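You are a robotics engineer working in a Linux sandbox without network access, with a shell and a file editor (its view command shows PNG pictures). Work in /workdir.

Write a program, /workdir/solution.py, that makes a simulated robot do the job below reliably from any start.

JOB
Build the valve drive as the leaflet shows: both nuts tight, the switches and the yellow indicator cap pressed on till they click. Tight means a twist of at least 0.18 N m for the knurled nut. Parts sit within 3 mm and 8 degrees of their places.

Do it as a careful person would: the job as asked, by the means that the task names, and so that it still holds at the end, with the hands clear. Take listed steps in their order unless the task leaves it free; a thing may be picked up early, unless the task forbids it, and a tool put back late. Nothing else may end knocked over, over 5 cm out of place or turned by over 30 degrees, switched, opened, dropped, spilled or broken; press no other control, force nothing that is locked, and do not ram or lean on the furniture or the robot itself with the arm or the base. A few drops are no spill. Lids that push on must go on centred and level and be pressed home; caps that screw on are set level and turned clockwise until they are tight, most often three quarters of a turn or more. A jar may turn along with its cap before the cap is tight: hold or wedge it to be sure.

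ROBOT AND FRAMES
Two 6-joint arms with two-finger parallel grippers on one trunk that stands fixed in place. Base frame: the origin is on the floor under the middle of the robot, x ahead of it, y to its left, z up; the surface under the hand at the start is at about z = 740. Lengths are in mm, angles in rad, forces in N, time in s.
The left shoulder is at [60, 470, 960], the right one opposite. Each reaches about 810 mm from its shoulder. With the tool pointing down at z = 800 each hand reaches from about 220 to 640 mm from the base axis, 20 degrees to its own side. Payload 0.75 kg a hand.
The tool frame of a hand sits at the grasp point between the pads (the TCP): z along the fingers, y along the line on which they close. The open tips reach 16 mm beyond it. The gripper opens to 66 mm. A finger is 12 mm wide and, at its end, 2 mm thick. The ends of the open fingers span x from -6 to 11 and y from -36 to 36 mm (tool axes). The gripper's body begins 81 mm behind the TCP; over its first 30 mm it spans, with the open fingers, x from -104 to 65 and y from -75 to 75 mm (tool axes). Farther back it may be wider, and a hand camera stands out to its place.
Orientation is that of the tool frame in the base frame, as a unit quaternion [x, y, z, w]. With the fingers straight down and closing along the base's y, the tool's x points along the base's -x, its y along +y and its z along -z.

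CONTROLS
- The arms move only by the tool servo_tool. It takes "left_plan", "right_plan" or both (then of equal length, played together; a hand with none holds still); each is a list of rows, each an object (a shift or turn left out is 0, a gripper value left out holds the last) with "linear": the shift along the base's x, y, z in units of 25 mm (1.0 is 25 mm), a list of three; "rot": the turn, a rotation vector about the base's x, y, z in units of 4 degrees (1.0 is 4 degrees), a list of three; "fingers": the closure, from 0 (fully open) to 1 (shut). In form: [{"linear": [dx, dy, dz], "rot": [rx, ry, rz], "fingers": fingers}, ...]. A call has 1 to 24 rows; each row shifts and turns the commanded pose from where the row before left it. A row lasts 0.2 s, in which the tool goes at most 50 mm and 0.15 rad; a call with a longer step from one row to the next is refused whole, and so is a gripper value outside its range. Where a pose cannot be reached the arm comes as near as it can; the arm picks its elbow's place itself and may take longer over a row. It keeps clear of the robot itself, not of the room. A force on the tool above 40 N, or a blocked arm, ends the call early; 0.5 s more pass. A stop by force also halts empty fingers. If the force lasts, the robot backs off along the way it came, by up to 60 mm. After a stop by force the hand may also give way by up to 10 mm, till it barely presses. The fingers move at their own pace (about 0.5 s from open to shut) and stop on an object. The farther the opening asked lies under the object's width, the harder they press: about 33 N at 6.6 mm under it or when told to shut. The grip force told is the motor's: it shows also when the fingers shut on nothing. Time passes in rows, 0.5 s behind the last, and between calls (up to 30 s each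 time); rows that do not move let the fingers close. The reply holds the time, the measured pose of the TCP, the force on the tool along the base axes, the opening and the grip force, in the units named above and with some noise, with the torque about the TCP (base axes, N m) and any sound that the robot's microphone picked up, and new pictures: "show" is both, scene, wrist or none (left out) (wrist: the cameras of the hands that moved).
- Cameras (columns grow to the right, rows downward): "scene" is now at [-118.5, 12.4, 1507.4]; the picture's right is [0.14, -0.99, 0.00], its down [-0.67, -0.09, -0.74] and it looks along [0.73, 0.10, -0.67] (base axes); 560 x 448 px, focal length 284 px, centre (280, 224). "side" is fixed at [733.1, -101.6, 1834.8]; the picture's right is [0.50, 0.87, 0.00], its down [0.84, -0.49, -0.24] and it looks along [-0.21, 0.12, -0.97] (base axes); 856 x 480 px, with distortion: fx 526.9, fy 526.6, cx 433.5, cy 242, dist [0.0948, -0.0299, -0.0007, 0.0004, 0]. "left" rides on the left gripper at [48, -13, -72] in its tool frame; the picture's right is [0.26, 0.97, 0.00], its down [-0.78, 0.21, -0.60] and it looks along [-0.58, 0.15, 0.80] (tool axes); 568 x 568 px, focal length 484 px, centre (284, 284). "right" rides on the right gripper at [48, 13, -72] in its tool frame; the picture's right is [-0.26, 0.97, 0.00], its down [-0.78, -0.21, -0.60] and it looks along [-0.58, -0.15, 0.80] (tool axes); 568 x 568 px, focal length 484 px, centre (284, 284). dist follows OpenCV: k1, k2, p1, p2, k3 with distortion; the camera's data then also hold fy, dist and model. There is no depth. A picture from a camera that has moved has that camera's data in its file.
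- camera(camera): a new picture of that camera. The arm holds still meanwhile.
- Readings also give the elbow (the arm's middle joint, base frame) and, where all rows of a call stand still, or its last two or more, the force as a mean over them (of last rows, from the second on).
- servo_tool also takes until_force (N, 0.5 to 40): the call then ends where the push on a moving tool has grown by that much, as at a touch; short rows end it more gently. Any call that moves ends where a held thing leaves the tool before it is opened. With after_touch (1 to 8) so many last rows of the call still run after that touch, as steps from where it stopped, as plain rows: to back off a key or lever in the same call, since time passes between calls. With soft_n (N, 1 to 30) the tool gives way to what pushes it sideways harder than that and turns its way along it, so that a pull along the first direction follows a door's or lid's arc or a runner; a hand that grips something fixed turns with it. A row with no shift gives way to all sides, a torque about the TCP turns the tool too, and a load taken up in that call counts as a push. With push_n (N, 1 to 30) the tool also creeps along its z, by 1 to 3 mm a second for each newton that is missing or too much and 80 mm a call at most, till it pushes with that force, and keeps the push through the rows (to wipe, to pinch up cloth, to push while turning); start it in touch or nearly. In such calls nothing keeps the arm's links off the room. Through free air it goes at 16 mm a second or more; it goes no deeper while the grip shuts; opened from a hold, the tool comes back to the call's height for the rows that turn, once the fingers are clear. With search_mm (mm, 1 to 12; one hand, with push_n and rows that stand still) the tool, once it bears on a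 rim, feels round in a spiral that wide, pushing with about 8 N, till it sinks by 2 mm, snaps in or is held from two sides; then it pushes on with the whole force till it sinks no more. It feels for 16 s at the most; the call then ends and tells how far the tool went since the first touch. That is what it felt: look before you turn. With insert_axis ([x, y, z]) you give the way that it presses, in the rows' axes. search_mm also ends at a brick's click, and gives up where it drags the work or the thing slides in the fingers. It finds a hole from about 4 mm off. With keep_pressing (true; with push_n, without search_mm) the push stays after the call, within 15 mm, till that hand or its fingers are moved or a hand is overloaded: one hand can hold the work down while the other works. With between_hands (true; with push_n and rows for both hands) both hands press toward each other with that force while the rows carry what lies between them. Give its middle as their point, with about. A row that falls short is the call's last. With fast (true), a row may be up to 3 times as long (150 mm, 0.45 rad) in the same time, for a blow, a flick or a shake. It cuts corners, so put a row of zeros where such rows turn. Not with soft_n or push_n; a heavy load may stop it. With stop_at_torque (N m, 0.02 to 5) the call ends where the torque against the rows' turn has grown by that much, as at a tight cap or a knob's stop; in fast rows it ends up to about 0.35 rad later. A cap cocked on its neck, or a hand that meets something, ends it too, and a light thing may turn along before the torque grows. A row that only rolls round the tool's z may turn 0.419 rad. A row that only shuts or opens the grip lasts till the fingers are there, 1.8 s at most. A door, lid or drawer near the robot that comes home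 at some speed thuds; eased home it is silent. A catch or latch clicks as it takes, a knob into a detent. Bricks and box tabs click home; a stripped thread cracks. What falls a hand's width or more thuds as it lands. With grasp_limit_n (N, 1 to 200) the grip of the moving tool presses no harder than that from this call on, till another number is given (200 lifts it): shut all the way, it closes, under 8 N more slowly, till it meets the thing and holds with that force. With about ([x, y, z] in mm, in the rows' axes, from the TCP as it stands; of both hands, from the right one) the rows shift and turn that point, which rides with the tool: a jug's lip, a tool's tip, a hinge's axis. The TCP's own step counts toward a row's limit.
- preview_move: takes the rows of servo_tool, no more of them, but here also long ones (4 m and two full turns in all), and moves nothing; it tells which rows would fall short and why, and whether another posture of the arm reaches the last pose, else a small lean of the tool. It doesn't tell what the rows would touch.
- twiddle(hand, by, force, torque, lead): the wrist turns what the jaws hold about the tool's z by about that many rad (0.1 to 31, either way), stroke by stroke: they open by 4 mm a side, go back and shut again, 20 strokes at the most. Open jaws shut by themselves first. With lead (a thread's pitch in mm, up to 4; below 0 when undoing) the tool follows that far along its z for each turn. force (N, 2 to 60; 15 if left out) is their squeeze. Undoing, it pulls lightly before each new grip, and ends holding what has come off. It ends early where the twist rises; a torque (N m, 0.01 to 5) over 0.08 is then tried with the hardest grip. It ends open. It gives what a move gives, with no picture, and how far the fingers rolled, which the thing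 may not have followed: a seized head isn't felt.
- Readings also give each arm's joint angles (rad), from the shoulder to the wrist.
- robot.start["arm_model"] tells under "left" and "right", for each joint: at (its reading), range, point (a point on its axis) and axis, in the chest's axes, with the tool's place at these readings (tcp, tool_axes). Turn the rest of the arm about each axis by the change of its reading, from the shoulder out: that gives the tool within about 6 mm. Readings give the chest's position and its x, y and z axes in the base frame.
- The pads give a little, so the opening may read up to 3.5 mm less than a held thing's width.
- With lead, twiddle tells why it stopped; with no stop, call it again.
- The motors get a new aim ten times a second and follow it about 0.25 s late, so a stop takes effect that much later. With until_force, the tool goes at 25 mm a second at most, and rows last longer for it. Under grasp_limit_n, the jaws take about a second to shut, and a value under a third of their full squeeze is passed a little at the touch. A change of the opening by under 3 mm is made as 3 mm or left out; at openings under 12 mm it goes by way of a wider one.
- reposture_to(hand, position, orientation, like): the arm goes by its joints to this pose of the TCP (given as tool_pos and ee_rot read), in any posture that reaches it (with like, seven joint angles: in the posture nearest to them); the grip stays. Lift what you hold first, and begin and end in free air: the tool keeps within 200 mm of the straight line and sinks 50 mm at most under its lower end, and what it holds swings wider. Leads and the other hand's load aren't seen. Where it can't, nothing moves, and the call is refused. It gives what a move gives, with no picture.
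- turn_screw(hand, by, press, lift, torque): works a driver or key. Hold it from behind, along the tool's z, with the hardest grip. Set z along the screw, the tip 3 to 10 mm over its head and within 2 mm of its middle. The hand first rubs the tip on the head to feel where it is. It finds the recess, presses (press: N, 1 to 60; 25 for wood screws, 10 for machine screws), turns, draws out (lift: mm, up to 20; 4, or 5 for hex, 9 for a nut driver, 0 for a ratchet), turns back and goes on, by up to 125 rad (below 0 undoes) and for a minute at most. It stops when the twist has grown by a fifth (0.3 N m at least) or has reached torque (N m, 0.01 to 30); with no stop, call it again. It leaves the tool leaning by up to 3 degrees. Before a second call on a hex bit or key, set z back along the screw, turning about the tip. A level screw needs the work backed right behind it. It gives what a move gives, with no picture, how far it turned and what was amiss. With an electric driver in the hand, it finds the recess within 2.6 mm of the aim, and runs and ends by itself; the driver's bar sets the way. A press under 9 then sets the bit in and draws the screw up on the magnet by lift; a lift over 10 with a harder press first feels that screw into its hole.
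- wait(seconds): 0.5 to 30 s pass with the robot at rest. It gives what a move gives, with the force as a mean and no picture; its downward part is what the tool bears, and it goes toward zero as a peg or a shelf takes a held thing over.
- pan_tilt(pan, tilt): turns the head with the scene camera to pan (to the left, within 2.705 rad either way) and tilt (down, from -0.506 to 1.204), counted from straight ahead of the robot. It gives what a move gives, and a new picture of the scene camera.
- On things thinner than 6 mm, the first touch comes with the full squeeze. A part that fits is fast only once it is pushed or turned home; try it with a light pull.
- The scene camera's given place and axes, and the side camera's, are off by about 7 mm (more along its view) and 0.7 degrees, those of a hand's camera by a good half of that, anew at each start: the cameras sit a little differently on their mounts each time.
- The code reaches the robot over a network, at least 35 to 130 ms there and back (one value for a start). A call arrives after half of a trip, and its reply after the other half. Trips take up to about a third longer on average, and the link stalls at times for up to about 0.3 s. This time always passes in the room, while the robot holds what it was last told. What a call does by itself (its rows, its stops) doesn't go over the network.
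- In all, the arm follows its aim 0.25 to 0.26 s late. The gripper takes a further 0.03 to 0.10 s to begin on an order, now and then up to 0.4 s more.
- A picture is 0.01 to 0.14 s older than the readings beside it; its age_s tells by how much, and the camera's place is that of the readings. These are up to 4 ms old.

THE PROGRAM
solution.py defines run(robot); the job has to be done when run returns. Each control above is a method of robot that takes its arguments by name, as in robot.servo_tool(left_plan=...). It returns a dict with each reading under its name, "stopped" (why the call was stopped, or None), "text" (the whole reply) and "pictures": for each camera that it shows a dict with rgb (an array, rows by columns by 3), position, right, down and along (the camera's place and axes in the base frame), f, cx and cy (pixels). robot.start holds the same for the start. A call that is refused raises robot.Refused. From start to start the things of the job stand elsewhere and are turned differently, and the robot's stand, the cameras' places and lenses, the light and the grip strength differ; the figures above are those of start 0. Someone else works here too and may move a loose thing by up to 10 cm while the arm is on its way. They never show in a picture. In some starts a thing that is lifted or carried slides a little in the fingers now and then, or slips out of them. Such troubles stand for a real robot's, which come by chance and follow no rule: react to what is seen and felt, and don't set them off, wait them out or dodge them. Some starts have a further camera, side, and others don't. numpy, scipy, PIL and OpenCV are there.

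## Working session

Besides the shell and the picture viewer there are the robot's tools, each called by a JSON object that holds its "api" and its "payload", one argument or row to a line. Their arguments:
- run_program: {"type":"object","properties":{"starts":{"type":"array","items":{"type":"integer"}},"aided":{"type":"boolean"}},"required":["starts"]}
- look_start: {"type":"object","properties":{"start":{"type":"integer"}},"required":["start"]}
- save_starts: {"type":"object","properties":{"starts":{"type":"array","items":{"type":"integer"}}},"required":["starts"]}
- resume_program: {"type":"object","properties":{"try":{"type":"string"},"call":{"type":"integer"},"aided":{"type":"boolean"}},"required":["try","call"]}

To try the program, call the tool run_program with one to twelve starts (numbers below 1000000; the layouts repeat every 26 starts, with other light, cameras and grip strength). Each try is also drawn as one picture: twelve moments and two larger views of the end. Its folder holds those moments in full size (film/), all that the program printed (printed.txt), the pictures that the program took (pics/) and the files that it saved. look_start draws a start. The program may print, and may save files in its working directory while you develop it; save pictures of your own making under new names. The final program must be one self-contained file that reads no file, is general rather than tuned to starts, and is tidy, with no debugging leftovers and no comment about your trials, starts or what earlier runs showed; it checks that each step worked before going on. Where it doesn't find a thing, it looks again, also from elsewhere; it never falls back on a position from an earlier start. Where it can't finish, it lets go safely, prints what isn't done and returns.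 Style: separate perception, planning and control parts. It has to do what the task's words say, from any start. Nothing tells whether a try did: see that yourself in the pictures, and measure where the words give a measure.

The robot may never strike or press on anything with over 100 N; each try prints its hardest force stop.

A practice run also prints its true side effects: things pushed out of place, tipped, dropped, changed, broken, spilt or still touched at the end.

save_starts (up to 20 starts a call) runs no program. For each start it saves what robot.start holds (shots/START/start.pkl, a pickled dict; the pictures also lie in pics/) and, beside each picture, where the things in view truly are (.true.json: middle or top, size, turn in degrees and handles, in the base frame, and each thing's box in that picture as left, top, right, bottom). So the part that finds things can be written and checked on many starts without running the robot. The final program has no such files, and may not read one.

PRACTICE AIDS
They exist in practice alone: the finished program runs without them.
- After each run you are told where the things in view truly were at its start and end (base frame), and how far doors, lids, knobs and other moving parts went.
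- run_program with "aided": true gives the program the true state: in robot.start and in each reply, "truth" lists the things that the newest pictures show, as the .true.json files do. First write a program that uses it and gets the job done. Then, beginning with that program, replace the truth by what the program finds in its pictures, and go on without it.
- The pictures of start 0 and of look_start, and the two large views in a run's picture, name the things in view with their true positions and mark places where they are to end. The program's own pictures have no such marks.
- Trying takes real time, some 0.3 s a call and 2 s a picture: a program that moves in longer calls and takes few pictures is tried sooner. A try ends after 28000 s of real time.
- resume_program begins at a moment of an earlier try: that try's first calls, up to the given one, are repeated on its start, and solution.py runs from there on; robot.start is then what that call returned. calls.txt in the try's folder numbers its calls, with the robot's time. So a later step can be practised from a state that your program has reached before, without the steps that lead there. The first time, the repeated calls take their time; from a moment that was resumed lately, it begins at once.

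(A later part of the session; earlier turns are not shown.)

```bash
cd /workdir; cat src/s60_handling.py src/s65_fastening.py src/s70_building.py dev/full.py dev/rig.py dev/logs.py
```

```text
from s55_eyes import *  # LINK

# =====================================================================================
# Control: picking parts up, setting them down and guiding them onto their seats
# =====================================================================================

HOVER = 5.0              # between a held part and the top of its guide


class Handler:
    def __init__(self, eyes):
        self.eyes, self.planner = eyes, eyes.planner
        self.room, self.calibration = eyes.room, eyes.calibration
        self.picked_at = None

    def pick(self, part, transfer):
        """Look at the part from behind the grasp, grip it and lift it."""
        arm, width = self.eyes.use(transfer.hand), transfer.width
        opening = min(width + 2 * PICK_GAP, FULL_OPENING)
        for _ in range(3):
            planned = part.pose @ transfer.grasp
            arm.travel(*self.planner.lookout(arm.hand, planned, opening))
            if not self.eyes.inspect(arm, part):
                self.fail(arm, planned, "the %s is not where it was" % part.kind.name)
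            tool = part.pose @ transfer.grasp
            log("look", gap(tool, planned) * [1, 1, 1, 57, 57, 57], part.quality)  # LINK
            if not self.planner.can_grip(arm.hand, tool, width, PICK_GAP, part):
                raise Setback("the %s cannot be gripped as planned" % part.kind.name)
            if norm(gap(tool, planned)[:3]) < 9:
                break
        arm.move(backed_off(tool, 30), opening=opening)
        if not (arm.move(tool, 12) and arm.settle(tool, side=1.3, height=1.0, turn=1.5 * DEG)):
            if arm.stopped or norm(apply(arm.tool, TIP) - apply(tool, TIP)) > 2.8:
                log("at grasp", gap(arm.tool, tool) * [1, 1, 1, 57, 57, 57], arm.force)  # LINK
                arm.move(backed_off(tool))
                self.fail(arm, tool, "the fingers did not get round the %s" % part.kind.name)
        in_hand = inv(arm.tool) @ part.pose
        arm.grip(0)
        log("closed", arm.opening, width, gap(arm.tool, tool) * [1, 1, 1, 57, 57, 57])  # LINK
        if not width - 4 < arm.opening < width + 2:
            arm.grip(opening)
            arm.move(backed_off(tool))
            self.fail(arm, tool, "the fingers did not close on the %s" % part.kind.name)
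        arm.held, arm.width, part.fast, self.picked_at = part, width, False, arm.tool
        arm.in_hand = arm.gripped = centred(in_hand, inv(transfer.grasp))
        arm.move(shifted(arm.tool, self.lift_for(part) * Z), 12)
        self.eyes.check_hold(arm, self.eyes.snap(arm))
        return arm

    def fail(self, arm, tool, reason):
        self.planner.shunned.append((arm.hand, tool))
        raise Setback(reason)

    def top(self):
        """Height of the assembly as it stands."""
        return float(self.room.assembly.corners()[:, 2].max())

    def lift_for(self, part):
        """How far a part has to go straight up to be free."""
        T = self.room.on_casting(part.pose)
        return max(self.top() + HOVER - T[2, 3], 12) if (np.abs(T[:2, 3]) < [115, 38]).all() else 28.0

    def release(self, arm, finger_gap):
        """Open the fingers and go back to where the part can be seen."""
        part, opening = arm.held, min(arm.width + 2 * finger_gap, FULL_OPENING)
        part.pose, arm.held = arm.tool @ arm.in_hand, None
        arm.grip(opening)
        T, wide = self.planner.lookout(arm.hand, arm.tool, opening)
        arm.move(T, 14)
        if wide > opening:
            arm.grip(wide)

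    def placement(self, arm, goals, finger_gap):
        return self.planner.placement(arm.hand, arm.held, arm.in_hand, arm.width, goals, finger_gap)

    def set_down(self, arm, goals):
        """Stand the held part in one of these poses, or else back where it came from."""
        part = arm.held
        for _ in range(3):
            goal, gripped = self.placement(arm, goals, PICK_GAP), arm.gripped
            if goal is None:
                goal = self.placement(arm, self.planner.resting_poses(part), PICK_GAP)
            tool = self.picked_at if goal is None else goal @ inv(arm.in_hand)
            arm.travel(shifted(tool, 22 * Z))
            self.eyes.check_hold(arm, self.eyes.snap(arm))
            if arm.gripped is gripped:
                break
        tool = tool if goal is None else goal @ inv(arm.in_hand)
        arm.move(shifted(tool, 5 * Z), 10)
        for depth in (1.5, 4.0, 6.5):
            arm.move(shifted(tool, -depth * Z), 4, free=False)
            log("down", depth, gap(arm.tool, tool) * [1, 1, 1, 57, 57, 57])  # LINK
            if arm.stopped or arm.tool[2, 3] > tool[2, 3] - depth + 1.5:
                break
        self.release(arm, PICK_GAP)

    def over(self, arm, rest, height):
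        """The tool's pose with the held part at this height over its place (casting's frame)."""
        return self.calibration.casting() @ shifted(rest, (height - rest[2, 3]) * Z) @ inv(arm.in_hand)

    def height(self, arm):
        return self.room.on_casting(arm.tool @ arm.in_hand)[2, 3]

    def look_down(self, arm):
        picture = self.eyes.snap(arm)
        self.eyes.check_hold(arm, picture)
        self.calibration.loosen(0.4)
        return self.eyes.learn_casting(picture)

    def bring_over(self, arm, step):
        """Carry the held part to high over its seat; the pose (casting's frame) in which it is to be put on."""
        for _ in range(4):
            goal, gripped = self.placement(arm, [self.calibration.casting() @ step.rest], RELEASE_GAP), arm.gripped
            if goal is None:
                raise Setback("the %s cannot be put on as it is held" % step.kind.name)
            rest = self.room.on_casting(goal)
            arm.travel(self.over(arm, rest, max(self.top() + 12, step.entries[0] + 22)))
            self.look_down(arm)
            if arm.gripped is gripped:
                break
        return rest

    def lower(self, arm, rest, height, stride, free=False):
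        arm.move(self.over(arm, rest, height), stride, free=free)
        log("lower", height - rest[2, 3], gap(self.room.on_casting(arm.tool @ arm.in_hand), rest) * [1, 1, 1, 57, 57, 57], arm.force, arm.stopped or "")  # LINK

    def thread(self, arm, step, rest, leeway):
        """Lower the held part onto its guides, helping it in where it catches; False if it stays caught."""
        floor, foot = rest[2, 3], arm.in_hand[:3, 3]
        stages = [(max(entry - 7, floor - 2), (entry - 1.5 + max(entry - 7, floor)) / 2, 4) for entry in step.entries]
        for height, passed, stride in stages + [(floor - 2, floor + 2.5, 8)]:
            if self.height(arm) > height + 2.8:
                self.lower(arm, rest, height, stride)
            if self.height(arm) > passed + leeway:
                arm.push(-8 * Z, foot)
                log("helped", gap(self.room.on_casting(arm.tool @ arm.in_hand), rest) * [1, 1, 1, 57, 57, 57], arm.force)  # LINK
                if self.height(arm) > passed + leeway:
                    return False
        return True

    def put_on(self, arm, step):
        """Guide the held part onto its place, trying anew beside where it catches. It stays in the fingers."""
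        rest, gripped, hover = self.bring_over(arm, step), arm.gripped, step.entries[0] + HOVER
        for attempt in range(8):
            aimed = shifted(rest, (0, 0, 1.0, 1.0, 1.0, 1.8, 1.8, 1.8)[attempt] * rot_z(2.2 * attempt) @ X)
            self.lower(arm, aimed, hover + 1, 10, True)
            self.look_down(arm)
            if arm.gripped is not gripped and norm(gap(self.over(arm, rest, hover), arm.tool)[3:]) > 5 * DEG:
                self.lower(arm, self.room.on_casting(arm.tool @ arm.in_hand), self.top() + 12, 12, True)
                rest, gripped = self.bring_over(arm, step), arm.gripped
                continue
            arm.settle(self.over(arm, aimed, hover), arm.in_hand[:3, 3], side=1.0, height=2.5)
            log("aim", attempt, gap(self.room.on_casting(arm.tool @ arm.in_hand), rest) * [1, 1, 1, 57, 57, 57])  # LINK
            arm.clicked = False
            done = self.thread(arm, step, aimed, 0.2 * attempt)
            self.calibration.loosen(0.5)
            if done:
                return
            self.lower(arm, aimed, hover + 6, 10)
            arm.sync()
        self.lower(arm, rest, self.top() + 12, 12, True)
        self.fail(arm, self.over(arm, rest, rest[2, 3]), "the %s does not go onto its seat" % step.kind.name)

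    def free_hands(self):
        """Set down what is held, and take the fingers up out of whatever they are near."""
        for arm in self.eyes.arms.values():
            if arm.held:
                arm.move(shifted(arm.tool, self.lift_for(arm.held) * Z), 12)
                self.set_down(arm, self.planner.resting_poses(arm.held))
            elif self.room.clearance(apply(arm.tool, arm.skin(arm.opening))).min() < 8:
                if arm.opening < FULL_OPENING - 1 and self.room.clearance(apply(arm.tool, arm.skin(arm.opening))).min() < 1:
                    arm.grip(arm.opening + 2 * RELEASE_GAP)
                arm.move(backed_off(arm.tool), 14)
from s60_handling import *  # LINK

# =====================================================================================
# Control: screwing the nuts tight and pressing parts home
# =====================================================================================

TIGHT = 0.42             # N m as read, well over what is asked and under what the fingers can give


class Fastener:
    def __init__(self, eyes):
        self.eyes, self.planner = eyes, eyes.planner
        self.room, self.calibration = eyes.room, eyes.calibration

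    def push_home(self, arm, point, forces):
        """Press a point of the tool straight down, harder and harder, till a click is heard."""
        at = arm.tool
        for force in forces:
            if arm.clicked:
                break
            arm.push(-force * Z, point, at, 6 if force < 36 else 30)
            log("push", force, gap(arm.tool, at) * [1, 1, 1, 57, 57, 57], arm.force, arm.clicked, (arm.stopped or "")[:60])  # LINK
        arm.push(-1 * Z, point, stride=15)
        self.calibration.loosen(1.0)
        return arm.clicked

    def press_held(self, arm):
        arm.held.fast = self.push_home(arm, arm.in_hand[:3, 3], (14, 21, 27, 32))

    def press(self, step, part):
        """Press a part home with the fingertips on its top."""
        plan = self.planner.pressing(part)
        if plan is None:
            raise Setback("the %s cannot be reached from above" % part.kind.name)
        hand, touch, point = plan
        arm, place = self.eyes.use(hand), self.room.on_casting(part.pose)
        arm.travel(*self.planner.lookout(hand, part.pose @ touch, 40))
        self.eyes.seen_on_casting(self.eyes.snap(arm), part, place)
        tool = part.pose @ touch
        arm.move(shifted(tool, 8 * Z), 12, PRESSED[part.kind][1])
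        arm.settle(shifted(tool, 6 * Z), point, side=1.0, height=2.5)
        arm.clicked = False
        arm.move(shifted(tool, -2 * Z), 4, free=False)
        part.fast = self.push_home(arm, point, (18, 26, 32, 44, 58))
        arm.move(backed_off(tool), 14, free=False)
        arm.grip(FULL_OPENING)
        if not part.fast:
            self.planner.shunned.append((hand, tool))
            raise Setback("the %s did not click" % part.kind.name)

    @staticmethod
    def twist(arm):
        """The clockwise torque on what the fingers hold, going by the wrist's own motor."""
        axis = arm.tool[:3, 2]
        return float(arm.torque @ axis / axis[2])

    def snug(self, arm, tool_at, span):
        """Turn on in small steps while the twist rises; the angle turned, and whether the nut is tight."""
        for angle in np.arange(4 * DEG, min(span, 40 * DEG) + DEG, 4 * DEG):
            arm.follow([arm.joints_for(tool_at(angle))], free=False, rest=2)
            log("snug", angle / DEG, self.twist(arm), arm.torque * 10, arm.opening)  # LINK
            if self.twist(arm) > TIGHT or (angle > 10 * DEG and self.twist(arm) < 0.15):
                break
        return angle, self.twist(arm) > TIGHT

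    def tighten(self, step, nut):
        """Screw a nut down till it is tight, planning the strokes anew as it sinks."""
        nut.fast = False
        for _ in range(5):
            if not nut.fast:
                self.screw(step, nut, 4 * np.pi)
        if not nut.fast:
            raise Setback("the nut does not come tight")

    def screw(self, step, nut, most):
        """Turn a nut clockwise stroke by stroke, till it is tight or has gone round by this angle."""
        low, high = step.seat[2, 3], step.rest[2, 3]
        height = np.clip(self.room.on_casting(nut.pose)[2, 3], low, high)

        def nut_at(angle):
            return pose([*step.seat[:2, 3], max(height - THREAD_PITCH * angle / (2 * np.pi), low)], rot_z(-angle))

        def tool_at(angle):
            return self.calibration.casting() @ nut_at(angle) @ grasp

        def path(first, last):
            return [arm.joints_for(tool_at(a)) for a in np.linspace(first, last, int(abs(last - first) / 0.07) + 2)[1:]]
        plan = self.planner.stroke(nut, self.calibration.casting() @ pose(nut_at(most)[:3, 3]))
        if plan is None:
            raise Setback("the nut cannot be turned")
        hand, grasp, span = plan
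        log("stroke", hand, span / DEG, angle_between(grasp[:3, 2], -Z) / DEG)  # LINK
        arm, opening = self.eyes.use(hand), NUT_WIDTH + 2 * STROKE_GAP
        arm.travel(*self.planner.lookout(hand, tool_at(0), opening))
        total, unseen, resisting = 0.0, np.inf, False
        while total < most and not nut.fast:
            if unseen > 2.5:
                if not self.eyes.seen_on_casting(self.eyes.snap(arm), nut, pose(nut_at(0)[:3, 3])):
                    raise Setback("the nut is not seen on its post")
                height, unseen = np.clip(self.room.on_casting(nut.pose)[2, 3], low, high), 0.0
            if total == 0:
                arm.move(backed_off(tool_at(0), 25), opening=opening)
                arm.move(tool_at(0), 12)
            arm.settle(tool_at(0), side=1.3, height=1.5, turn=2 * DEG)
            arm.grip(0)
            if abs(arm.opening - NUT_WIDTH) > 3.5:
                raise Setback("the fingers did not close on the nut")
            angle, nut.fast = self.snug(arm, tool_at, span) if resisting or height < low + 0.3 else (0.0, False)
            if not nut.fast and angle < span - DEG:
                arm.follow(path(angle, span), 25, free=False, stop_at_torque=0.25)
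                short = heading(self.room.on_casting(arm.tool)[:3, 1]) - heading((nut_at(span) @ grasp)[:3, 1])
                angle = span - max((short + 0.2) % (2 * np.pi) - 0.2, 0) * bool(arm.stopped)
                log("turned", angle / DEG, height - low, self.twist(arm), arm.force, gap(arm.tool, tool_at(angle)) * [1, 1, 1, 57, 57, 57], (arm.stopped or "")[:70])  # LINK
            resisting = bool(arm.stopped) or self.twist(arm) > 0.2
            arm.grip(opening)
            self.calibration.loosen(0.5)
            if not nut.fast:
                arm.sync()
                height, total, unseen = nut_at(angle)[2, 3], total + max(angle, 0.25), unseen + max(angle, 0.6)
                arm.follow(path(angle, 0), swing=0.35 if span > np.pi else ROW_TURN)
        nut.pose = self.calibration.casting() @ (step.seat if nut.fast else nut_at(0))
        arm.move(backed_off(arm.tool), 14)
from s65_fastening import *  # LINK

# =====================================================================================
# The job, step by step
# =====================================================================================

MOST_MOVES = 16          # for one step of the leaflet


class Builder:
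    def __init__(self, robot):
        self.room = Room(Calibration())
        self.planner = Planner(self.room)
        self.arms = both_arms(robot, self.planner)
        self.eyes = Eyes(robot, self.arms, self.planner)
        self.handler, self.fastener = Handler(self.eyes), Fastener(self.eyes)

    def candidates(self, step):
        """The parts that could serve for the step, the nearest to its seat first."""
        room, kind = self.room, step.kind
        if kind in room.lost or not room.of_kind(kind):
            self.eyes.find(kind)
        if not room.of_kind(kind):
            raise Setback("the %s was not found" % kind.name)
        return sorted(room.of_kind(kind), key=lambda part: norm(room.on_casting(part.pose)[:3, 3] - step.seat[:3, 3]))

    def bring(self, step, parts):
        """Move one of the parts onto the step's seat, or to where a better grasp can be had."""
        for part in parts:
            transfer = self.planner.transfer(part, self.room.calibration.casting() @ step.rest)
            if transfer:
                break
        else:
            self.room.lose(parts[0])
            raise Setback("no hand can bring the %s to its seat" % step.kind.name)
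        log("transfer", transfer.hand, transfer.seated, "lean", angle_between((part.pose @ transfer.grasp)[:3, 2], -Z) / DEG, part.middle)  # LINK
        arm = self.handler.pick(part, transfer)
        if not transfer.seated:
            self.handler.set_down(arm, [transfer.goal])
            return
        self.handler.put_on(arm, step)
        if part.kind in PRESSED:
            self.fastener.press_held(arm)
        self.handler.release(arm, RELEASE_GAP)
        part.pose = self.room.calibration.casting() @ (step.seat if part.fast else step.rest)

    def advance(self, step):
        """Make the next move of a step; True once the step is seen to be done."""
        room, parts = self.room, self.candidates(step)
        part, place = parts[0], room.on_casting(parts[0].pose)
        if not step.holds(place):
            self.bring(step, parts)
            return False
        self.eyes.check_on_casting(part, pose([*step.seat[:2, 3], place[2, 3]]))
        if part not in room.parts or not step.holds(room.on_casting(part.pose)):
            raise Setback("the %s is not in its place" % part.kind.name)
        if part.kind is NUT and not (part.fast and room.on_casting(part.pose)[2, 3] < step.seat[2, 3] + 2):
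            self.fastener.tighten(step, part)
        elif part.kind in PRESSED and not part.fast:
            self.fastener.press(step, part)
        else:
            room.fit(step, part)
        return step in room.fitted

    def carry_out(self, step):
        reason = "the %s does not stay in its place" % step.kind.name
        log("==", step.kind.name)  # LINK
        for _ in range(MOST_MOVES):
            try:
                self.handler.free_hands()
                if self.advance(step):
                    return
            except Setback as setback:
                reason = str(setback)
                log("SETBACK", reason)  # LINK
        raise Setback(reason)

    def withdraw(self):
        """Leave both hands empty and clear of the work."""
        for _ in range(3):
            try:
                self.handler.free_hands()
                for arm in self.arms.values():
                    self.eyes.park(arm)
                return
            except Setback as setback:
                print("While withdrawing:", setback)

    def build(self):
        try:
            self.eyes.survey()
            for step in STEPS:
                self.carry_out(step)
        except Setback as setback:
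            print("Stopped:", setback)
        finally:
            self.withdraw()
        undone = [step.kind.name for step in STEPS if step not in self.room.fitted]
        print("Not done: " + ", ".join(undone) if undone else "The valve drive is built.")


def run(robot):
    Builder(robot).build()
"dev run of the whole builder with logs"
from rig import *
import resource
def attach(robot,B):
    robot.watch(B.arms); robot.B=B; robot.marks={}
    def log(*a):
        line='%d %.0fs '%(robot.n,robot.t)+' '.join('%.2f'%x if isinstance(x,float) else str(x) for x in a)
        robot.notes.append(line)
        with open('notes.txt','a') as f: f.write(line+'\n')
        if a[0] in('==','SETBACK'): robot.marks[robot.n]=state(B)
    for m in list(sys.modules.values()):
        if getattr(m,'__name__','')[:1]=='s' and m.__name__[1:3].isdigit(): m.log=log
    return log
def state(B):
    room=B.room
    return copy.deepcopy(dict(cal=room.calibration.__dict__,trays={k:t.pose for k,t in room.trays.items()},leaflet=room.leaflet.pose if room.leaflet else None,
        parts=[(q.kind.name,q.pose,q.quality,q.fast) for q in room.parts],fitted=[STEPS.index(s) for s in room.fitted],greys=B.eyes.greys,
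        lost={k.name:v for k,v in room.lost.items()},picked_at=B.handler.picked_at,
        arms={h:dict({k:v for k,v in a.__dict__.items() if k in('command','synced','bias','width','gripped','in_hand')},held=room.parts.index(a.held) if a.held in room.parts else None) for h,a in B.arms.items()}))
def put(B,S):
    room=B.room; room.calibration.__dict__.update(S['cal']); by={k.name:k for k in KINDS}; room.casting_found=True
    room.trays={k:Thing(tray_body(k),T,quality=.8) for k,T in S['trays'].items()}; room.leaflet=Thing(leaflet_body(),S['leaflet'])
    for n,T,q,fast in S['parts']: room.parts.append(Thing(by[n].body,T,by[n],q)); room.parts[-1].fast=fast
    for i in S['fitted']:
        p=Thing(STEPS[i].kind.body,pose(),STEPS[i].kind); room.parts.append(p); room.fit(STEPS[i],p)
    for h,a in B.arms.items():
        s=dict(S['arms'][h]); held=s.pop('held'); a.__dict__.update(s); a.held=None if held is None else room.parts[held]
    B.eyes.greys=S['greys']; room.lost={by[k]:v for k,v in S['lost'].items()}; B.handler.picked_at=S['picked_at']
def go(robot,resume=None,last=len(STEPS),limit=2200):
    robot=Spy(robot); B=Builder(robot); log=attach(robot,B); why=''; t0=time.time()
    adv=B.advance
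    def advance(step):
        if robot.t>limit: raise RuntimeError('time')
        return adv(step)
    B.advance=advance
    try:
        if resume:
            D=pickle.load(open('/workdir/runs/%s/log.pkl'%resume[0],'rb')); put(B,D['marks'][resume[1]]); robot.n=resume[1]
        else:
            B.eyes.survey(); log('survey',' '.join('%s:%.2f'%(p.kind.name[:8],p.quality) for p in B.room.parts))
        for step in STEPS[:last]:
            if step not in B.room.fitted: B.carry_out(step)
    except Setback as s: why=str(s)
    except Exception: why=traceback.format_exc()[-400:]; log(why)
    robot.marks[robot.n]=state(B)
    try: B.withdraw()
    except Exception: why+=traceback.format_exc()[-200:]
    robot.save(marks=robot.marks,**{'final':state(B)})
    print('fitted',len(B.room.fitted),'setbacks',sum('SETBACK' in n for n in robot.notes),'%.0fs'%robot.t,'cpu %.0f'%time.process_time(),'MB',resource.getrusage(resource.RUSAGE_SELF).ru_maxrss//1024,why)
import sys,pickle,time,glob,os,importlib,traceback; sys.path.insert(0,'/workdir/src'); sys.path.insert(0,'/workdir/dev')
_last=sorted(os.path.basename(f)[:-3] for f in glob.glob('/workdir/src/s*.py'))[-1]
exec('from %s import *'%_last)
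np.set_printoptions(precision=1,suppress=True,linewidth=200)
class Spy:
    "robot wrapper: keeps the newest truth, and a log of calls"
    def __init__(s,robot):
        s.r=robot; s.start=robot.start; s.Refused=robot.Refused; s.truth={}; s.last=None; s.n=0; s.t=0; s.now=None; s.note(robot.start)
        s.calls=[]; s.shots=[]; s.notes=[]; s.tag=''; s.arms={}
    def note(s,r):
        s.t=r.get('time_s',s.t)
        if r.get('truth'):
            s.now=r['truth']
            for t in r['truth']:
                k=t['name']; L=s.truth.setdefault(k,[])
                two=k in('spacer sleeve','switch cam','knurled nut','limit switch')
                d=[np.linalg.norm(np.subtract(t['centre'],o['centre'])) for o in L]
                if d and (not two or min(d)<5 or len(L)==2): L[int(np.argmin(d))]=t
                else: L.append(t)
    def __getattr__(s,k):
        f=getattr(s.r,k)
        def g(**kw):
            r=f(**kw); s.n+=1; s.note(r); s.last=r
            fr=sys._getframe(1); st=[]
            while fr and len(st)<9: st.append(fr.f_code.co_name); fr=fr.f_back
            s.calls.append(dict(n=s.n,name=k,stack=st,tag=s.tag,kw=kw,r={a:b for a,b in r.items() if a not in('pictures',)},
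                cmd={h:a.command.copy() for h,a in s.arms.items()},sag={h:a.bias.copy() for h,a in s.arms.items()},
                state=next(iter(s.arms.values())).calibration.state.copy() if s.arms else None))
            return r
        return g
    def watch(s,arms):
        s.arms=arms
        for a in arms.values():
            def pic(a=a,f=a.picture):
                p=f(); sh={k:v for k,v in s.last['pictures'][a.hand].items() if k!='rgb'}
                fr=sys._getframe(1); st=[]
                while fr and len(st)<7: st.append(fr.f_code.co_name); fr=fr.f_back
                room=a.room
                s.shots.append(dict(h=a.hand,tag=s.tag,stack=st,n=s.n,shot=sh,joints=a.joints,opening=a.opening,truth=s.last.get('truth'),cal=copy.deepcopy(a.calibration),
                    held=a.held.kind.name if a.held else None,in_hand=a.in_hand,parts=[(q.kind.name,q.pose) for q in room.parts],fitted=[STEPS.index(f) for f in room.fitted],
                    trays={k:t.pose for k,t in room.trays.items()},leaflet=room.leaflet.pose if room.leaflet else None))
                return p
            a.picture=pic
    def save(s,**more):
        pickle.dump(dict(calls=s.calls,shots=s.shots,truth=s.truth,notes=s.notes,**more),open('log.pkl','wb'))
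def tpose(t): return pose(t['centre'][:2]+[t['foot_top_z'][0]],rot_z(t['yaw']*DEG))
import sys,glob,json; sys.path.insert(0,'/workdir/dev')
from rig import *
from viz import *
BYNAME={k.name:k for k in KINDS}
NAMES={'drive motor':MOTOR,'small gear':GEARS[0],'medium gear':GEARS[1],'large gear':GEARS[2],'output wheel':WHEEL,'top plate':TOP_PLATE,'spacer sleeve':SLEEVE,'knurled nut':NUT,'limit switch':SWITCH,'indicator cap':CAP,'switch cam':CAMS[0]}
def load(run,start=None):
    d=glob.glob('/workdir/runs/%03d_start%s'%(run,'*' if start is None else start))
    if start is None: return [load(run,int(x.split('start')[1])) for x in sorted(d) if os.path.exists(x+'/log.pkl')]
    d=d[0]; D=pickle.load(open(d+'/log.pkl','rb')); D['dir']=d; D['start']=start
    for h in HANDS:
        fs=sorted((f for f in glob.glob(d+'/pics/*_%s.png'%h) if not os.path.basename(f).startswith('000')),key=lambda f:int(os.path.basename(f).split('_')[0]))
        L=[sh for sh in D['shots'] if sh['h']==h]
        for sh,f in zip(L[::-1],fs[::-1]): sh['file']=f; sh['start']=start; sh['D']=D
    return D
def pic_of(sh,cal=None):
    p=Picture(dict(sh['shot'],rgb=cv2.imread(sh['file'])[...,::-1])); cal=cal or sh['cal']; m=cal.mount(sh['h'])
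    p.camera=cal.tool(sh['h'],sh['joints'])@m; p.blockers.append((finger_solids(sh['opening']),inv(m),.6)); p.hand=sh['h']; p.joints=sh['joints']
    return p
def reading(c,h): return pose(c['r'][h+'_tool_pos'],Rotation.from_quat(c['r'][h+'_ee_rot']).as_matrix())
```

{"api": "run_program", "payload": {
  "starts": [2,10,23,4,18,5,14,22],
  "aided": true
}}

```text
start 2: the program ran to its end; ended at 1195 s after 789 calls; force stops 0; side effects: none; picture: runs/023_start2/film.png
truly, at the start (base frame, mm): valve drive casting middle [416.0, 132.0, 788.0], turned 42.0 degrees; drive motor middle [431.0, 496.0, 759.0], turned -103.0 degrees; small gear middle [382.0, 415.0, 752.0], turned -26.0 degrees; medium gear middle [353.0, 349.0, 752.0], turned 23.0 degrees; large gear middle [433.0, 554.0, 747.0], turned -72.0 degrees; output wheel middle [305.0, 552.0, 774.0], turned 162.0 degrees; top plate middle [524.0, -161.0, 757.0], turned 158.0 degrees; spacer sleeve middle [438.0, 302.0, 771.0], turned 4.0 degrees; switch cam middle [421.0, -110.0, 749.0], turned -76.0 degrees; spacer sleeve middle [426.0, 379.0, 771.0], turned 27.0 degrees; switch cam middle [437.0, -59.0, 749.0], turned -174.0 degrees; knurled nut middle [473.0, -303.0, 747.0], turned -129.0 degrees; limit switch middle [345.0, -177.0, 754.0], turned -90.0 degrees; knurled nut middle [333.0, -134.0, 752.0], turned -163.0 degrees; limit switch middle [384.0, -144.0, 751.0], turned 80.0 degrees; indicator cap middle [392.0, -296.0, 747.0], turned 116.0 degrees
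truly, at the end (base frame, mm): valve drive casting middle [413.0, 133.0, 788.0], turned 43.0 degrees; drive motor middle [372.0, 96.0, 778.0], turned -60.0 degrees; small gear middle [388.0, 110.0, 793.0], turned 37.0 degrees; medium gear middle [405.0, 126.0, 800.0], turned 90.0 degrees; large gear middle [425.0, 145.0, 807.0], turned 1.0 degrees; output wheel middle [447.0, 165.0, 817.0], turned -155.0 degrees; top plate middle [412.0, 133.0, 822.0], turned 42.0 degrees; spacer sleeve middle [342.0, 68.0, 790.0], turned 47.0 degrees; switch cam middle [421.0, -110.0, 749.0], turned -76.0 degrees; spacer sleeve middle [483.0, 197.0, 790.0], turned 70.0 degrees; switch cam middle [437.0, -59.0, 749.0], turned -174.0 degrees; knurled nut middle [484.0, 198.0, 828.0], turned -116.0 degrees; limit switch middle [345.0, -177.0, 754.0], turned -90.0 degrees; knurled nut middle [342.0, 68.0, 828.0], turned -97.0 degrees; limit switch middle [252.0, 195.0, 746.0], turned -76.0 degrees; indicator cap middle [392.0, -296.0, 747.0], turned 116.0 degrees
fitted 10 setbacks 9 1195s cpu 72 MB 552 the switch is not where it was

start 10: the program ran to its end; ended at 1048 s after 663 calls; force stops 0; side effects: none; picture: runs/023_start10/film.png
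truly, at the start (base frame, mm): valve drive casting middle [481.0, 37.0, 788.0], turned -105.0 degrees; drive motor middle [606.0, 453.0, 754.0], turned -12.0 degrees; small gear middle [431.0, 234.0, 752.0], turned -61.0 degrees; medium gear middle [522.0, 392.0, 752.0], turned 77.0 degrees; large gear middle [572.0, 274.0, 752.0], turned 37.0 degrees; output wheel middle [460.0, 390.0, 779.0], turned 176.0 degrees; top plate middle [584.0, -245.0, 761.0], turned -91.0 degrees; spacer sleeve middle [511.0, 440.0, 766.0], turned -14.0 degrees; switch cam middle [454.0, -217.0, 749.0], turned -133.0 degrees; spacer sleeve middle [396.0, 369.0, 766.0], turned -98.0 degrees; switch cam middle [537.0, -211.0, 749.0], turned -126.0 degrees; knurled nut middle [469.0, -383.0, 747.0], turned -102.0 degrees; limit switch middle [446.0, -168.0, 751.0], turned -135.0 degrees; knurled nut middle [412.0, -377.0, 747.0], turned 137.0 degrees; limit switch middle [451.0, -330.0, 754.0], turned -91.0 degrees; indicator cap middle [481.0, -266.0, 752.0], turned 29.0 degrees
truly, at the end (base frame, mm): valve drive casting middle [480.0, 38.0, 788.0], turned -104.0 degrees; drive motor middle [493.0, 92.0, 778.0], turned -135.0 degrees; small gear middle [488.0, 71.0, 793.0], turned -151.0 degrees; medium gear middle [482.0, 47.0, 800.0], turned 83.0 degrees; large gear middle [476.0, 21.0, 807.0], turned -8.0 degrees; output wheel middle [468.0, -8.0, 817.0], turned 95.0 degrees; top plate middle [479.0, 37.0, 822.0], turned -104.0 degrees; spacer sleeve middle [457.0, -55.0, 790.0], turned 146.0 degrees; switch cam middle [466.0, -8.0, 825.0], turned -102.0 degrees; spacer sleeve middle [503.0, 131.0, 790.0], turned 154.0 degrees; switch cam middle [467.0, -8.0, 834.0], turned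 -101.0 degrees; knurled nut middle [503.0, 131.0, 828.0], turned -122.0 degrees; limit switch middle [460.0, 28.0, 831.0], turned 77.0 degrees; knurled nut middle [457.0, -55.0, 828.0], turned 135.0 degrees; limit switch middle [491.0, 20.0, 831.0], turned -102.0 degrees; indicator cap middle [468.0, -8.0, 850.0], turned 75.0 degrees
fitted 15 setbacks 1 1048s cpu 66 MB 516

start 23: the program ran to its end; ended at 2243 s after 1545 calls; force stops 1, the hardest at 42 N; side effects: none; picture: runs/023_start23/film.png
truly, at the start (base frame, mm): valve drive casting middle [441.0, 109.0, 788.0], turned -13.0 degrees; drive motor middle [422.0, 495.0, 754.0], turned -108.0 degrees; small gear middle [407.0, 346.0, 752.0], turned -86.0 degrees; medium gear middle [515.0, 388.0, 752.0], turned 162.0 degrees; large gear middle [512.0, 316.0, 752.0], turned -169.0 degrees; output wheel middle [550.0, 510.0, 774.0], turned 25.0 degrees; top plate middle [527.0, -200.0, 761.0], turned -90.0 degrees; spacer sleeve middle [486.0, 445.0, 771.0], turned -78.0 degrees; switch cam middle [347.0, -170.0, 744.0], turned -169.0 degrees; spacer sleeve middle [447.0, 422.0, 771.0], turned 50.0 degrees; switch cam middle [417.0, -238.0, 749.0], turned -81.0 degrees; knurled nut middle [427.0, -286.0, 752.0], turned 163.0 degrees; limit switch middle [478.0, -98.0, 751.0], turned -18.0 degrees; knurled nut middle [391.0, -136.0, 752.0], turned 22.0 degrees; limit switch middle [528.0, -349.0, 746.0], turned -169.0 degrees; indicator cap middle [583.0, -175.0, 747.0], turned 0.0 degrees
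truly, at the end (base frame, mm): valve drive casting middle [440.0, 109.0, 788.0], turned -13.0 degrees; drive motor middle [387.0, 121.0, 778.0], turned -121.0 degrees; small gear middle [407.0, 117.0, 793.0], turned -139.0 degrees; medium gear middle [431.0, 111.0, 800.0], turned 50.0 degrees; large gear middle [457.0, 105.0, 807.0], turned -108.0 degrees; output wheel middle [486.0, 98.0, 817.0], turned -70.0 degrees; top plate middle [440.0, 109.0, 822.0], turned -14.0 degrees; spacer sleeve middle [533.0, 87.0, 790.0], turned -136.0 degrees; switch cam middle [485.0, 96.0, 825.0], turned -14.0 degrees; spacer sleeve middle [347.0, 131.0, 790.0], turned 36.0 degrees; switch cam middle [514.0, 94.0, 832.0], turned -43.0 degrees; knurled nut middle [534.0, 87.0, 828.0], turned 91.0 degrees; limit switch middle [450.0, 90.0, 831.0], turned 167.0 degrees; knurled nut middle [347.0, 131.0, 828.0], turned -41.0 degrees; limit switch middle [458.0, 121.0, 831.0], turned 166.0 degrees; indicator cap middle [583.0, -175.0, 747.0], turned 0.0 degrees
fitted 13 setbacks 12 2243s cpu 133 MB 486 ine 42, in go
    if step not in B.room.fitted: B.carry_out(step)
                                  ~~~~~~~~~~~^^^^^^
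  File "/workdir/src/s70_building.py", line 71, in carry_out
    if self.advance(step):
       ~~~~~~~~~~~~^^^^^^
  File "/workdir/dev/full.py", line 33, in advance
    if robot.t>limit: raise RuntimeError('time')
                      ^^^^^^^^^^^^^^^^^^^^^^^^^^
RuntimeError: time

start 4: the program ran to its end; ended at 482 s after 337 calls; force stops 1, the hardest at 40 N; side effects: none; picture: runs/023_start4/film.png
truly, at the start (base frame, mm): valve drive casting middle [540.0, -11.0, 788.0], turned 14.0 degrees; drive motor middle [633.0, 415.0, 754.0], turned -20.0 degrees; small gear middle [670.0, 172.0, 747.0], turned -6.0 degrees; medium gear middle [476.0, 208.0, 752.0], turned 133.0 degrees; large gear middle [448.0, 413.0, 747.0], turned -145.0 degrees; output wheel middle [582.0, 201.0, 779.0], turned -157.0 degrees; top plate middle [650.0, -417.0, 758.0], turned -112.0 degrees; spacer sleeve middle [528.0, 298.0, 771.0], turned 151.0 degrees; switch cam middle [518.0, -240.0, 749.0], turned 46.0 degrees; spacer sleeve middle [573.0, 337.0, 771.0], turned 157.0 degrees; switch cam middle [578.0, -321.0, 749.0], turned -128.0 degrees; knurled nut middle [622.0, -247.0, 752.0], turned 119.0 degrees; limit switch middle [515.0, -444.0, 746.0], turned -69.0 degrees; knurled nut middle [472.0, -388.0, 753.0], turned -101.0 degrees; limit switch middle [514.0, -370.0, 751.0], turned -40.0 degrees; indicator cap middle [692.0, -259.0, 747.0], turned -3.0 degrees
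truly, at the end (base frame, mm): valve drive casting middle [539.0, -10.0, 788.0], turned 14.0 degrees; drive motor middle [486.0, -24.0, 778.0], turned 65.0 degrees; small gear middle [506.0, -19.0, 793.0], turned -84.0 degrees; medium gear middle [530.0, -13.0, 800.0], turned 48.0 degrees; large gear middle [556.0, -6.0, 807.0], turned 110.0 degrees; output wheel middle [585.0, 1.0, 817.0], turned 133.0 degrees; top plate middle [520.0, -154.0, 746.0], turned 0.0 degrees; spacer sleeve middle [446.0, -33.0, 790.0], turned 100.0 degrees; switch cam middle [519.0, -241.0, 749.0], turned 46.0 degrees; spacer sleeve middle [633.0, 12.0, 790.0], turned 29.0 degrees; switch cam middle [580.0, -321.0, 749.0], turned -128.0 degrees; knurled nut middle [624.0, -247.0, 752.0], turned 119.0 degrees; limit switch middle [515.0, -444.0, 746.0], turned -69.0 degrees; knurled nut middle [473.0, -388.0, 753.0], turned -101.0 degrees; limit switch middle [516.0, -370.0, 751.0], turned -40.0 degrees; indicator cap middle [692.0, -259.0, 747.0], turned -3.0 degrees
fitted 7 setbacks 17 482s cpu 43 MB 247 the fingers did not get round the top plate

start 18: the program ran to its end; ended at 480 s after 339 calls; force stops 0; side effects: none; picture: runs/023_start18/film.png
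truly, at the start (base frame, mm): valve drive casting middle [577.0, 11.0, 788.0], turned 14.0 degrees; drive motor middle [480.0, 407.0, 754.0], turned 35.0 degrees; small gear middle [668.0, 400.0, 747.0], turned 17.0 degrees; medium gear middle [479.0, 157.0, 752.0], turned -97.0 degrees; large gear middle [557.0, 280.0, 752.0], turned -176.0 degrees; output wheel middle [674.0, 205.0, 774.0], turned -176.0 degrees; top plate middle [619.0, -442.0, 756.0], turned -83.0 degrees; spacer sleeve middle [623.0, 159.0, 771.0], turned 90.0 degrees; switch cam middle [529.0, -280.0, 749.0], turned -15.0 degrees; spacer sleeve middle [609.0, 325.0, 771.0], turned 77.0 degrees; switch cam middle [573.0, -272.0, 749.0], turned 34.0 degrees; knurled nut middle [496.0, -405.0, 752.0], turned -117.0 degrees; limit switch middle [438.0, -420.0, 746.0], turned 73.0 degrees; knurled nut middle [476.0, -262.0, 752.0], turned 43.0 degrees; limit switch middle [494.0, -368.0, 751.0], turned -91.0 degrees; indicator cap middle [530.0, -342.0, 752.0], turned -106.0 degrees
truly, at the end (base frame, mm): valve drive casting middle [577.0, 12.0, 788.0], turned 14.0 degrees; drive motor middle [523.0, -2.0, 778.0], turned -151.0 degrees; small gear middle [544.0, 4.0, 793.0], turned 34.0 degrees; medium gear middle [567.0, 10.0, 800.0], turned 169.0 degrees; large gear middle [593.0, 17.0, 807.0], turned 97.0 degrees; output wheel middle [622.0, 24.0, 817.0], turned 150.0 degrees; top plate middle [558.0, -154.0, 746.0], turned 0.0 degrees; spacer sleeve middle [483.0, -12.0, 790.0], turned 74.0 degrees; switch cam middle [530.0, -280.0, 749.0], turned -15.0 degrees; spacer sleeve middle [670.0, 36.0, 790.0], turned -41.0 degrees; switch cam middle [575.0, -272.0, 749.0], turned 34.0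 degrees; knurled nut middle [497.0, -404.0, 752.0], turned -117.0 degrees; limit switch middle [438.0, -420.0, 746.0], turned 73.0 degrees; knurled nut middle [478.0, -262.0, 752.0], turned 43.0 degrees; limit switch middle [495.0, -368.0, 751.0], turned -91.0 degrees; indicator cap middle [532.0, -342.0, 752.0], turned -106.0 degrees
fitted 7 setbacks 16 480s cpu 38 MB 228 the fingers did not get round the top plate

start 5: the program ran to its end; ended at 302 s after 223 calls; force stops 0; side effects: none; picture: runs/023_start5/film.png
truly, at the start (base frame, mm): valve drive casting middle [519.0, 61.0, 788.0], turned -7.0 degrees; drive motor middle [449.0, 564.0, 754.0], turned 171.0 degrees; small gear middle [578.0, 503.0, 752.0], turned 26.0 degrees; medium gear middle [505.0, 548.0, 747.0], turned 6.0 degrees; large gear middle [539.0, 359.0, 752.0], turned 165.0 degrees; output wheel middle [633.0, 368.0, 774.0], turned -120.0 degrees; top plate middle [612.0, -197.0, 759.0], turned 72.0 degrees; spacer sleeve middle [523.0, 442.0, 771.0], turned 42.0 degrees; switch cam middle [535.0, -102.0, 749.0], turned 115.0 degrees; spacer sleeve middle [502.0, 503.0, 771.0], turned 82.0 degrees; switch cam middle [469.0, -303.0, 744.0], turned 125.0 degrees; knurled nut middle [518.0, -51.0, 752.0], turned -26.0 degrees; limit switch middle [397.0, -284.0, 746.0], turned -92.0 degrees; knurled nut middle [465.0, -111.0, 752.0], turned -94.0 degrees; limit switch middle [395.0, -211.0, 746.0], turned -104.0 degrees; indicator cap middle [473.0, -156.0, 752.0], turned -73.0 degrees
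truly, at the end (base frame, mm): valve drive casting middle [519.0, 61.0, 788.0], turned -7.0 degrees; drive motor middle [464.0, 68.0, 778.0], turned 164.0 degrees; small gear middle [485.0, 65.0, 793.0], turned -16.0 degrees; medium gear middle [509.0, 63.0, 800.0], turned -111.0 degrees; large gear middle [536.0, 60.0, 807.0], turned 104.0 degrees; output wheel middle [565.0, 56.0, 817.0], turned -156.0 degrees; top plate middle [612.0, -197.0, 759.0], turned 72.0 degrees; spacer sleeve middle [423.0, 73.0, 790.0], turned 37.0 degrees; switch cam middle [535.0, -102.0, 749.0], turned 115.0 degrees; spacer sleeve middle [614.0, 50.0, 790.0], turned -2.0 degrees; switch cam middle [469.0, -303.0, 744.0], turned 125.0 degrees; knurled nut middle [518.0, -51.0, 752.0], turned -26.0 degrees; limit switch middle [397.0, -284.0, 746.0], turned -92.0 degrees; knurled nut middle [465.0, -111.0, 752.0], turned -94.0 degrees; limit switch middle [395.0, -211.0, 746.0], turned -104.0 degrees; indicator cap middle [473.0, -156.0, 752.0], turned -73.0 degrees
fitted 7 setbacks 16 302s cpu 41 MB 441 no hand can bring the top plate to its seat

start 14: the program ran to its end; ended at 1156 s after 851 calls; force stops 5, the hardest at 40 N; side effects: none; picture: runs/023_start14/film.png
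truly, at the start (base frame, mm): valve drive casting middle [560.0, 94.0, 788.0], turned -4.0 degrees; drive motor middle [527.0, 425.0, 759.0], turned 120.0 degrees; small gear middle [476.0, 407.0, 752.0], turned -114.0 degrees; medium gear middle [527.0, 262.0, 752.0], turned 143.0 degrees; large gear middle [543.0, 330.0, 752.0], turned -75.0 degrees; output wheel middle [626.0, 270.0, 779.0], turned 97.0 degrees; top plate middle [660.0, -170.0, 760.0], turned -109.0 degrees; spacer sleeve middle [481.0, 348.0, 771.0], turned 64.0 degrees; switch cam middle [446.0, -201.0, 744.0], turned 171.0 degrees; spacer sleeve middle [611.0, 376.0, 771.0], turned 119.0 degrees; switch cam middle [552.0, -153.0, 749.0], turned -50.0 degrees; knurled nut middle [536.0, -207.0, 752.0], turned 41.0 degrees; limit switch middle [489.0, -202.0, 751.0], turned 57.0 degrees; knurled nut middle [485.0, -351.0, 747.0], turned 36.0 degrees; limit switch middle [567.0, -283.0, 751.0], turned 128.0 degrees; indicator cap middle [575.0, -352.0, 747.0], turned 124.0 degrees
truly, at the end (base frame, mm): valve drive casting middle [546.0, 125.0, 788.0], turned 12.0 degrees; drive motor middle [492.0, 114.0, 778.0], turned 92.0 degrees; small gear middle [513.0, 118.0, 793.0], turned -126.0 degrees; medium gear middle [536.0, 123.0, 800.0], turned 136.0 degrees; large gear middle [563.0, 129.0, 807.0], turned -101.0 degrees; output wheel middle [592.0, 135.0, 817.0], turned 73.0 degrees; top plate middle [547.0, 125.0, 822.0], turned 12.0 degrees; spacer sleeve middle [452.0, 106.0, 790.0], turned 76.0 degrees; switch cam middle [446.0, -201.0, 744.0], turned 171.0 degrees; spacer sleeve middle [641.0, 145.0, 790.0], turned -152.0 degrees; switch cam middle [552.0, -153.0, 749.0], turned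 -49.0 degrees; knurled nut middle [452.0, 106.0, 828.0], turned -20.0 degrees; limit switch middle [489.0, -202.0, 751.0], turned 57.0 degrees; knurled nut middle [640.0, 145.0, 835.0], turned 25.0 degrees; limit switch middle [567.0, -283.0, 751.0], turned 128.0 degrees; indicator cap middle [575.0, -352.0, 747.0], turned 124.0 degrees
fitted 9 setbacks 15 1156s cpu 79 MB 407 the nut was not found

start 22: the program ran to its end; ended at 1315 s after 889 calls; force stops 1, the hardest at 40 N; side effects: none; picture: runs/023_start22/film.png
truly, at the start (base frame, mm): valve drive casting middle [516.0, -49.0, 788.0], turned 20.0 degrees; drive motor middle [464.0, 246.0, 759.0], turned 122.0 degrees; small gear middle [602.0, 254.0, 752.0], turned 87.0 degrees; medium gear middle [513.0, 187.0, 752.0], turned 65.0 degrees; large gear middle [549.0, 403.0, 747.0], turned 158.0 degrees; output wheel middle [452.0, 412.0, 774.0], turned 96.0 degrees; top plate middle [611.0, -351.0, 760.0], turned 90.0 degrees; spacer sleeve middle [610.0, 412.0, 766.0], turned -120.0 degrees; switch cam middle [489.0, -355.0, 749.0], turned 106.0 degrees; spacer sleeve middle [556.0, 298.0, 771.0], turned -71.0 degrees; switch cam middle [446.0, -190.0, 744.0], turned -32.0 degrees; knurled nut middle [618.0, -212.0, 752.0], turned 109.0 degrees; limit switch middle [447.0, -247.0, 746.0], turned 94.0 degrees; knurled nut middle [683.0, -320.0, 747.0], turned 95.0 degrees; limit switch middle [555.0, -453.0, 746.0], turned -121.0 degrees; indicator cap middle [521.0, -308.0, 752.0], turned -14.0 degrees
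truly, at the end (base frame, mm): valve drive casting middle [515.0, -47.0, 788.0], turned 21.0 degrees; drive motor middle [464.0, -66.0, 778.0], turned 84.0 degrees; small gear middle [483.0, -58.0, 793.0], turned 24.0 degrees; medium gear middle [506.0, -50.0, 800.0], turned -13.0 degrees; large gear middle [531.0, -40.0, 807.0], turned 47.0 degrees; output wheel middle [559.0, -30.0, 817.0], turned -9.0 degrees; top plate middle [515.0, -47.0, 822.0], turned 20.0 degrees; spacer sleeve middle [605.0, -13.0, 790.0], turned 109.0 degrees; switch cam middle [487.0, -355.0, 749.0], turned 106.0 degrees; spacer sleeve middle [426.0, -80.0, 790.0], turned -145.0 degrees; switch cam middle [446.0, -190.0, 744.0], turned -32.0 degrees; knurled nut middle [425.0, -80.0, 828.0], turned 101.0 degrees; limit switch middle [447.0, -247.0, 746.0], turned 94.0 degrees; knurled nut middle [605.0, -13.0, 828.0], turned 110.0 degrees; limit switch middle [555.0, -453.0, 746.0], turned -121.0 degrees; indicator cap middle [519.0, -308.0, 752.0], turned -14.0 degrees
fitted 9 setbacks 15 1315s cpu 55 MB 428 the nut is not seen on its post
```

```bash
cd /workdir
for s in 2 10 23 4 18 5 14 22; do echo "--- $s"; grep -E "==|SETBACK" runs/023_start$s/notes.txt | cut -c1-90 | awk '{printf "%s | ", $0} END {print ""}' | sed 's/SETBACK/SB/g' | cut -c1-1500; done
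```

```text
--- 2
36 48s == motor | 56 74s == white gear | 75 96s == yellow gear | 95 120s == red gear | 114 143s == output wheel | 132 167s == sleeve | 149 190s == sleeve | 168 214s == top plate | 210 276s == nut | 317 474s == nut | 594 865s == switch | 623 917s SB the switch is not where it was | 666 987s SB the switch is not where it was | 702 1038s SB the switch is not where it was | 725 1079s SB the switch is not where it was | 753 1133s SB the switch is not where it was | 764 1153s SB the fingers did not get round the switch | 766 1155s SB the left hand was stopped on its way | 777 1182s SB the fingers did not get round the switch | 781 1185s SB the switch is not where it was | 
--- 10
48 70s == motor | 69 100s == white gear | 125 175s SB the white gear does not go onto its seat | 152 216s == yellow gear | 181 258s == red gear | 198 282s == output wheel | 218 311s == sleeve | 238 342s == sleeve | 257 372s == top plate | 281 409s == nut | 404 642s == nut | 534 874s == switch | 577 935s == switch | 600 967s == green cam | 622 993s == orange cam | 640 1015s == indicator cap | 
--- 23
48 68s == motor | 66 94s == white gear | 85 117s == yellow gear | 103 142s == red gear | 123 168s == output wheel | 140 192s == sleeve | 158 218s == sleeve | 178 245s == top plate | 218 306s == nut | 720 981s == nut | 853 1253s == switch | 859 1264s SB the switch is not where it was | 871 1287s SB the switch is not where it was | 895 1324s == switch | 898 1332s SB the switch is not where it was | 924 1370s == green cam | 961 1425s == orange cam | 973 1444s SB the orange cam slipped out of the fingers | 1058 1564s SB the orange cam was not found | 1126 1658s SB the orange cam was not found | 1194 1752s SB the orange cam was not found | 1264 1849s SB the orange cam was not found | 1334 1948s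 SB the orange cam was not found | 1406 2048s SB the orange cam was not found | 1476 2145s SB the orange cam was not found | 1544 2239s SB the orange cam was not found | 
--- 4
47 68s == motor | 66 98s == white gear | 75 112s SB no hand can bring the white gear to its seat | 79 117s SB no hand can bring the white gear to its seat | 99 150s == yellow gear | 119 176s == red gear | 139 202s == output wheel | 158 226s == sleeve | 178 250s == sleeve | 205 290s == top plate | 229 327s SB the fingers did not get round the top plate | 237 339s SB the fingers did not get round the top plate | 244 346s SB the fingers did not get round the top plate | 252 359s SB the fingers did not get round the top plate | 259 367s SB the fingers did not get round the top plate | 267 380s SB the fingers did not get round the top plate | 275 392s SB the fingers did not get round the top plate | 283 405s SB the fingers did not get round the top plate | 290 414s SB the fingers did not get round the top plate | 296 426s SB the fingers did not get round the top plate | 305 440s SB the fingers did not get round the top plate | 312 448s SB the fingers did not get round the top plate | 319 456s SB the fingers did not get round the top plate | 328 466s SB the fingers did not get round the top plate | 335 476s SB the fingers did not get round the top plate | 
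--- 18
41 58s == motor | 62 87s == white gear | 65 95s SB the white gear is not where it was | 86 121s == yellow gear | 106 147s == red gear | 124 172s == output wheel | 143 196s == sleeve | 164 220s == sleeve | 204 278s == top plate | 213 293s SB the fingers did not get round the top plate | 220 300s SB the fingers did not get round the top plate | 242 329s SB the fingers did not get round the top plate | 249 337s SB the fingers did not get round the top plate | 256 345s SB the fingers did not get round the top plate | 264 358s SB the fingers did not get round the top plate | 272 371s SB the fingers did not get round the top plate | 280 384s SB the fingers did not get round the top plate | 288 397s SB the fingers did not get round the top plate | 296 410s SB the fingers did not get round the top plate | 304 423s SB the fingers did not get round the top plate | 312 436s SB the fingers did not get round the top plate | 320 450s SB the fingers did not get round the top plate | 330 465s SB the fingers did not get round the top plate | 337 473s SB the fingers did not get round the top plate | 
--- 5
46 66s == motor | 68 97s == white gear | 88 123s == yellow gear | 111 154s == red gear | 129 179s == output wheel | 150 207s == sleeve | 170 234s == sleeve | 190 262s == top plate | 190 262s SB no hand can bring the top plate to its seat | 194 272s SB no hand can bring the top plate to its seat | 196 273s SB no hand can bring the top plate to its seat | 198 275s SB no hand can bring the top plate to its seat | 200 277s SB no hand can bring the top plate to its seat | 202 279s SB no hand can bring the top plate to its seat | 204 280s SB no hand can bring the top plate to its seat | 206 282s SB no hand can bring the top plate to its seat | 208 284s SB no hand can bring the top plate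 to its seat | 210 286s SB no hand can bring the top plate to its seat | 212 288s SB no hand can bring the top plate to its seat | 214 290s SB no hand can bring the top plate to its seat | 216 292s SB no hand can bring the top plate to its seat | 218 295s SB no hand can bring the top plate to its seat | 220 296s SB no hand can bring the top plate to its seat | 222 298s SB no hand can bring the top plate to its seat | 
--- 14
42 59s == motor | 60 82s == white gear | 77 103s == yellow gear | 96 124s == red gear | 117 147s == output wheel | 136 168s == sleeve | 153 190s == sleeve | 160 200s SB the fingers did not get round the sleeve | 185 234s == top plate | 242 319s == nut | 405 581s == nut | 409 589s SB the nut is not where it was | 461 657s SB the fingers did not close on the nut | 464 660s SB the nut is not in its place | 476 672s SB the left hand was stopped on its way | 479 676s SB the left hand was stopped on its way | 482 680s SB the left hand was stopped on its way | 485 683s SB the left hand was stopped on its way | 488 687s SB the left hand was stopped on its way | 489 689s SB the nut slipped out of the fingers | 572 794s SB the nut was not found | 642 884s SB the nut was not found | 712 974s SB the nut was not found | 780 1062s SB the nut was not found | 850 1152s SB the nut was not found | 
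--- 22
51 71s == motor | 88 120s == white gear | 110 152s == yellow gear | 132 180s == red gear | 153 209s == output wheel | 175 239s == sleeve | 198 268s == sleeve | 226 309s == top plate | 250 342s == nut | 453 658s == nut | 493 718s SB the nut is not seen on its post | 513 751s SB the nut is not seen on its post | 533 784s SB the nut is not seen on its post | 557 820s SB the nut is not seen on its post | 580 856s SB the nut is not seen on its post | 601 888s SB the nut is not seen on its post | 623 922s SB the nut is not seen on its post | 644 952s SB the nut is not seen on its post | 666 985s SB the nut is not seen on its post | 685 1016s SB the nut is not seen on its post | 707 1049s SB the nut is not seen on its post | 727 1080s SB the nut is not seen on its post | 750 1115s SB the nut is not seen on its post | 789 1176s SB the nut is not seen on its post | 887 1309s SB the nut is not seen on its post | 
```

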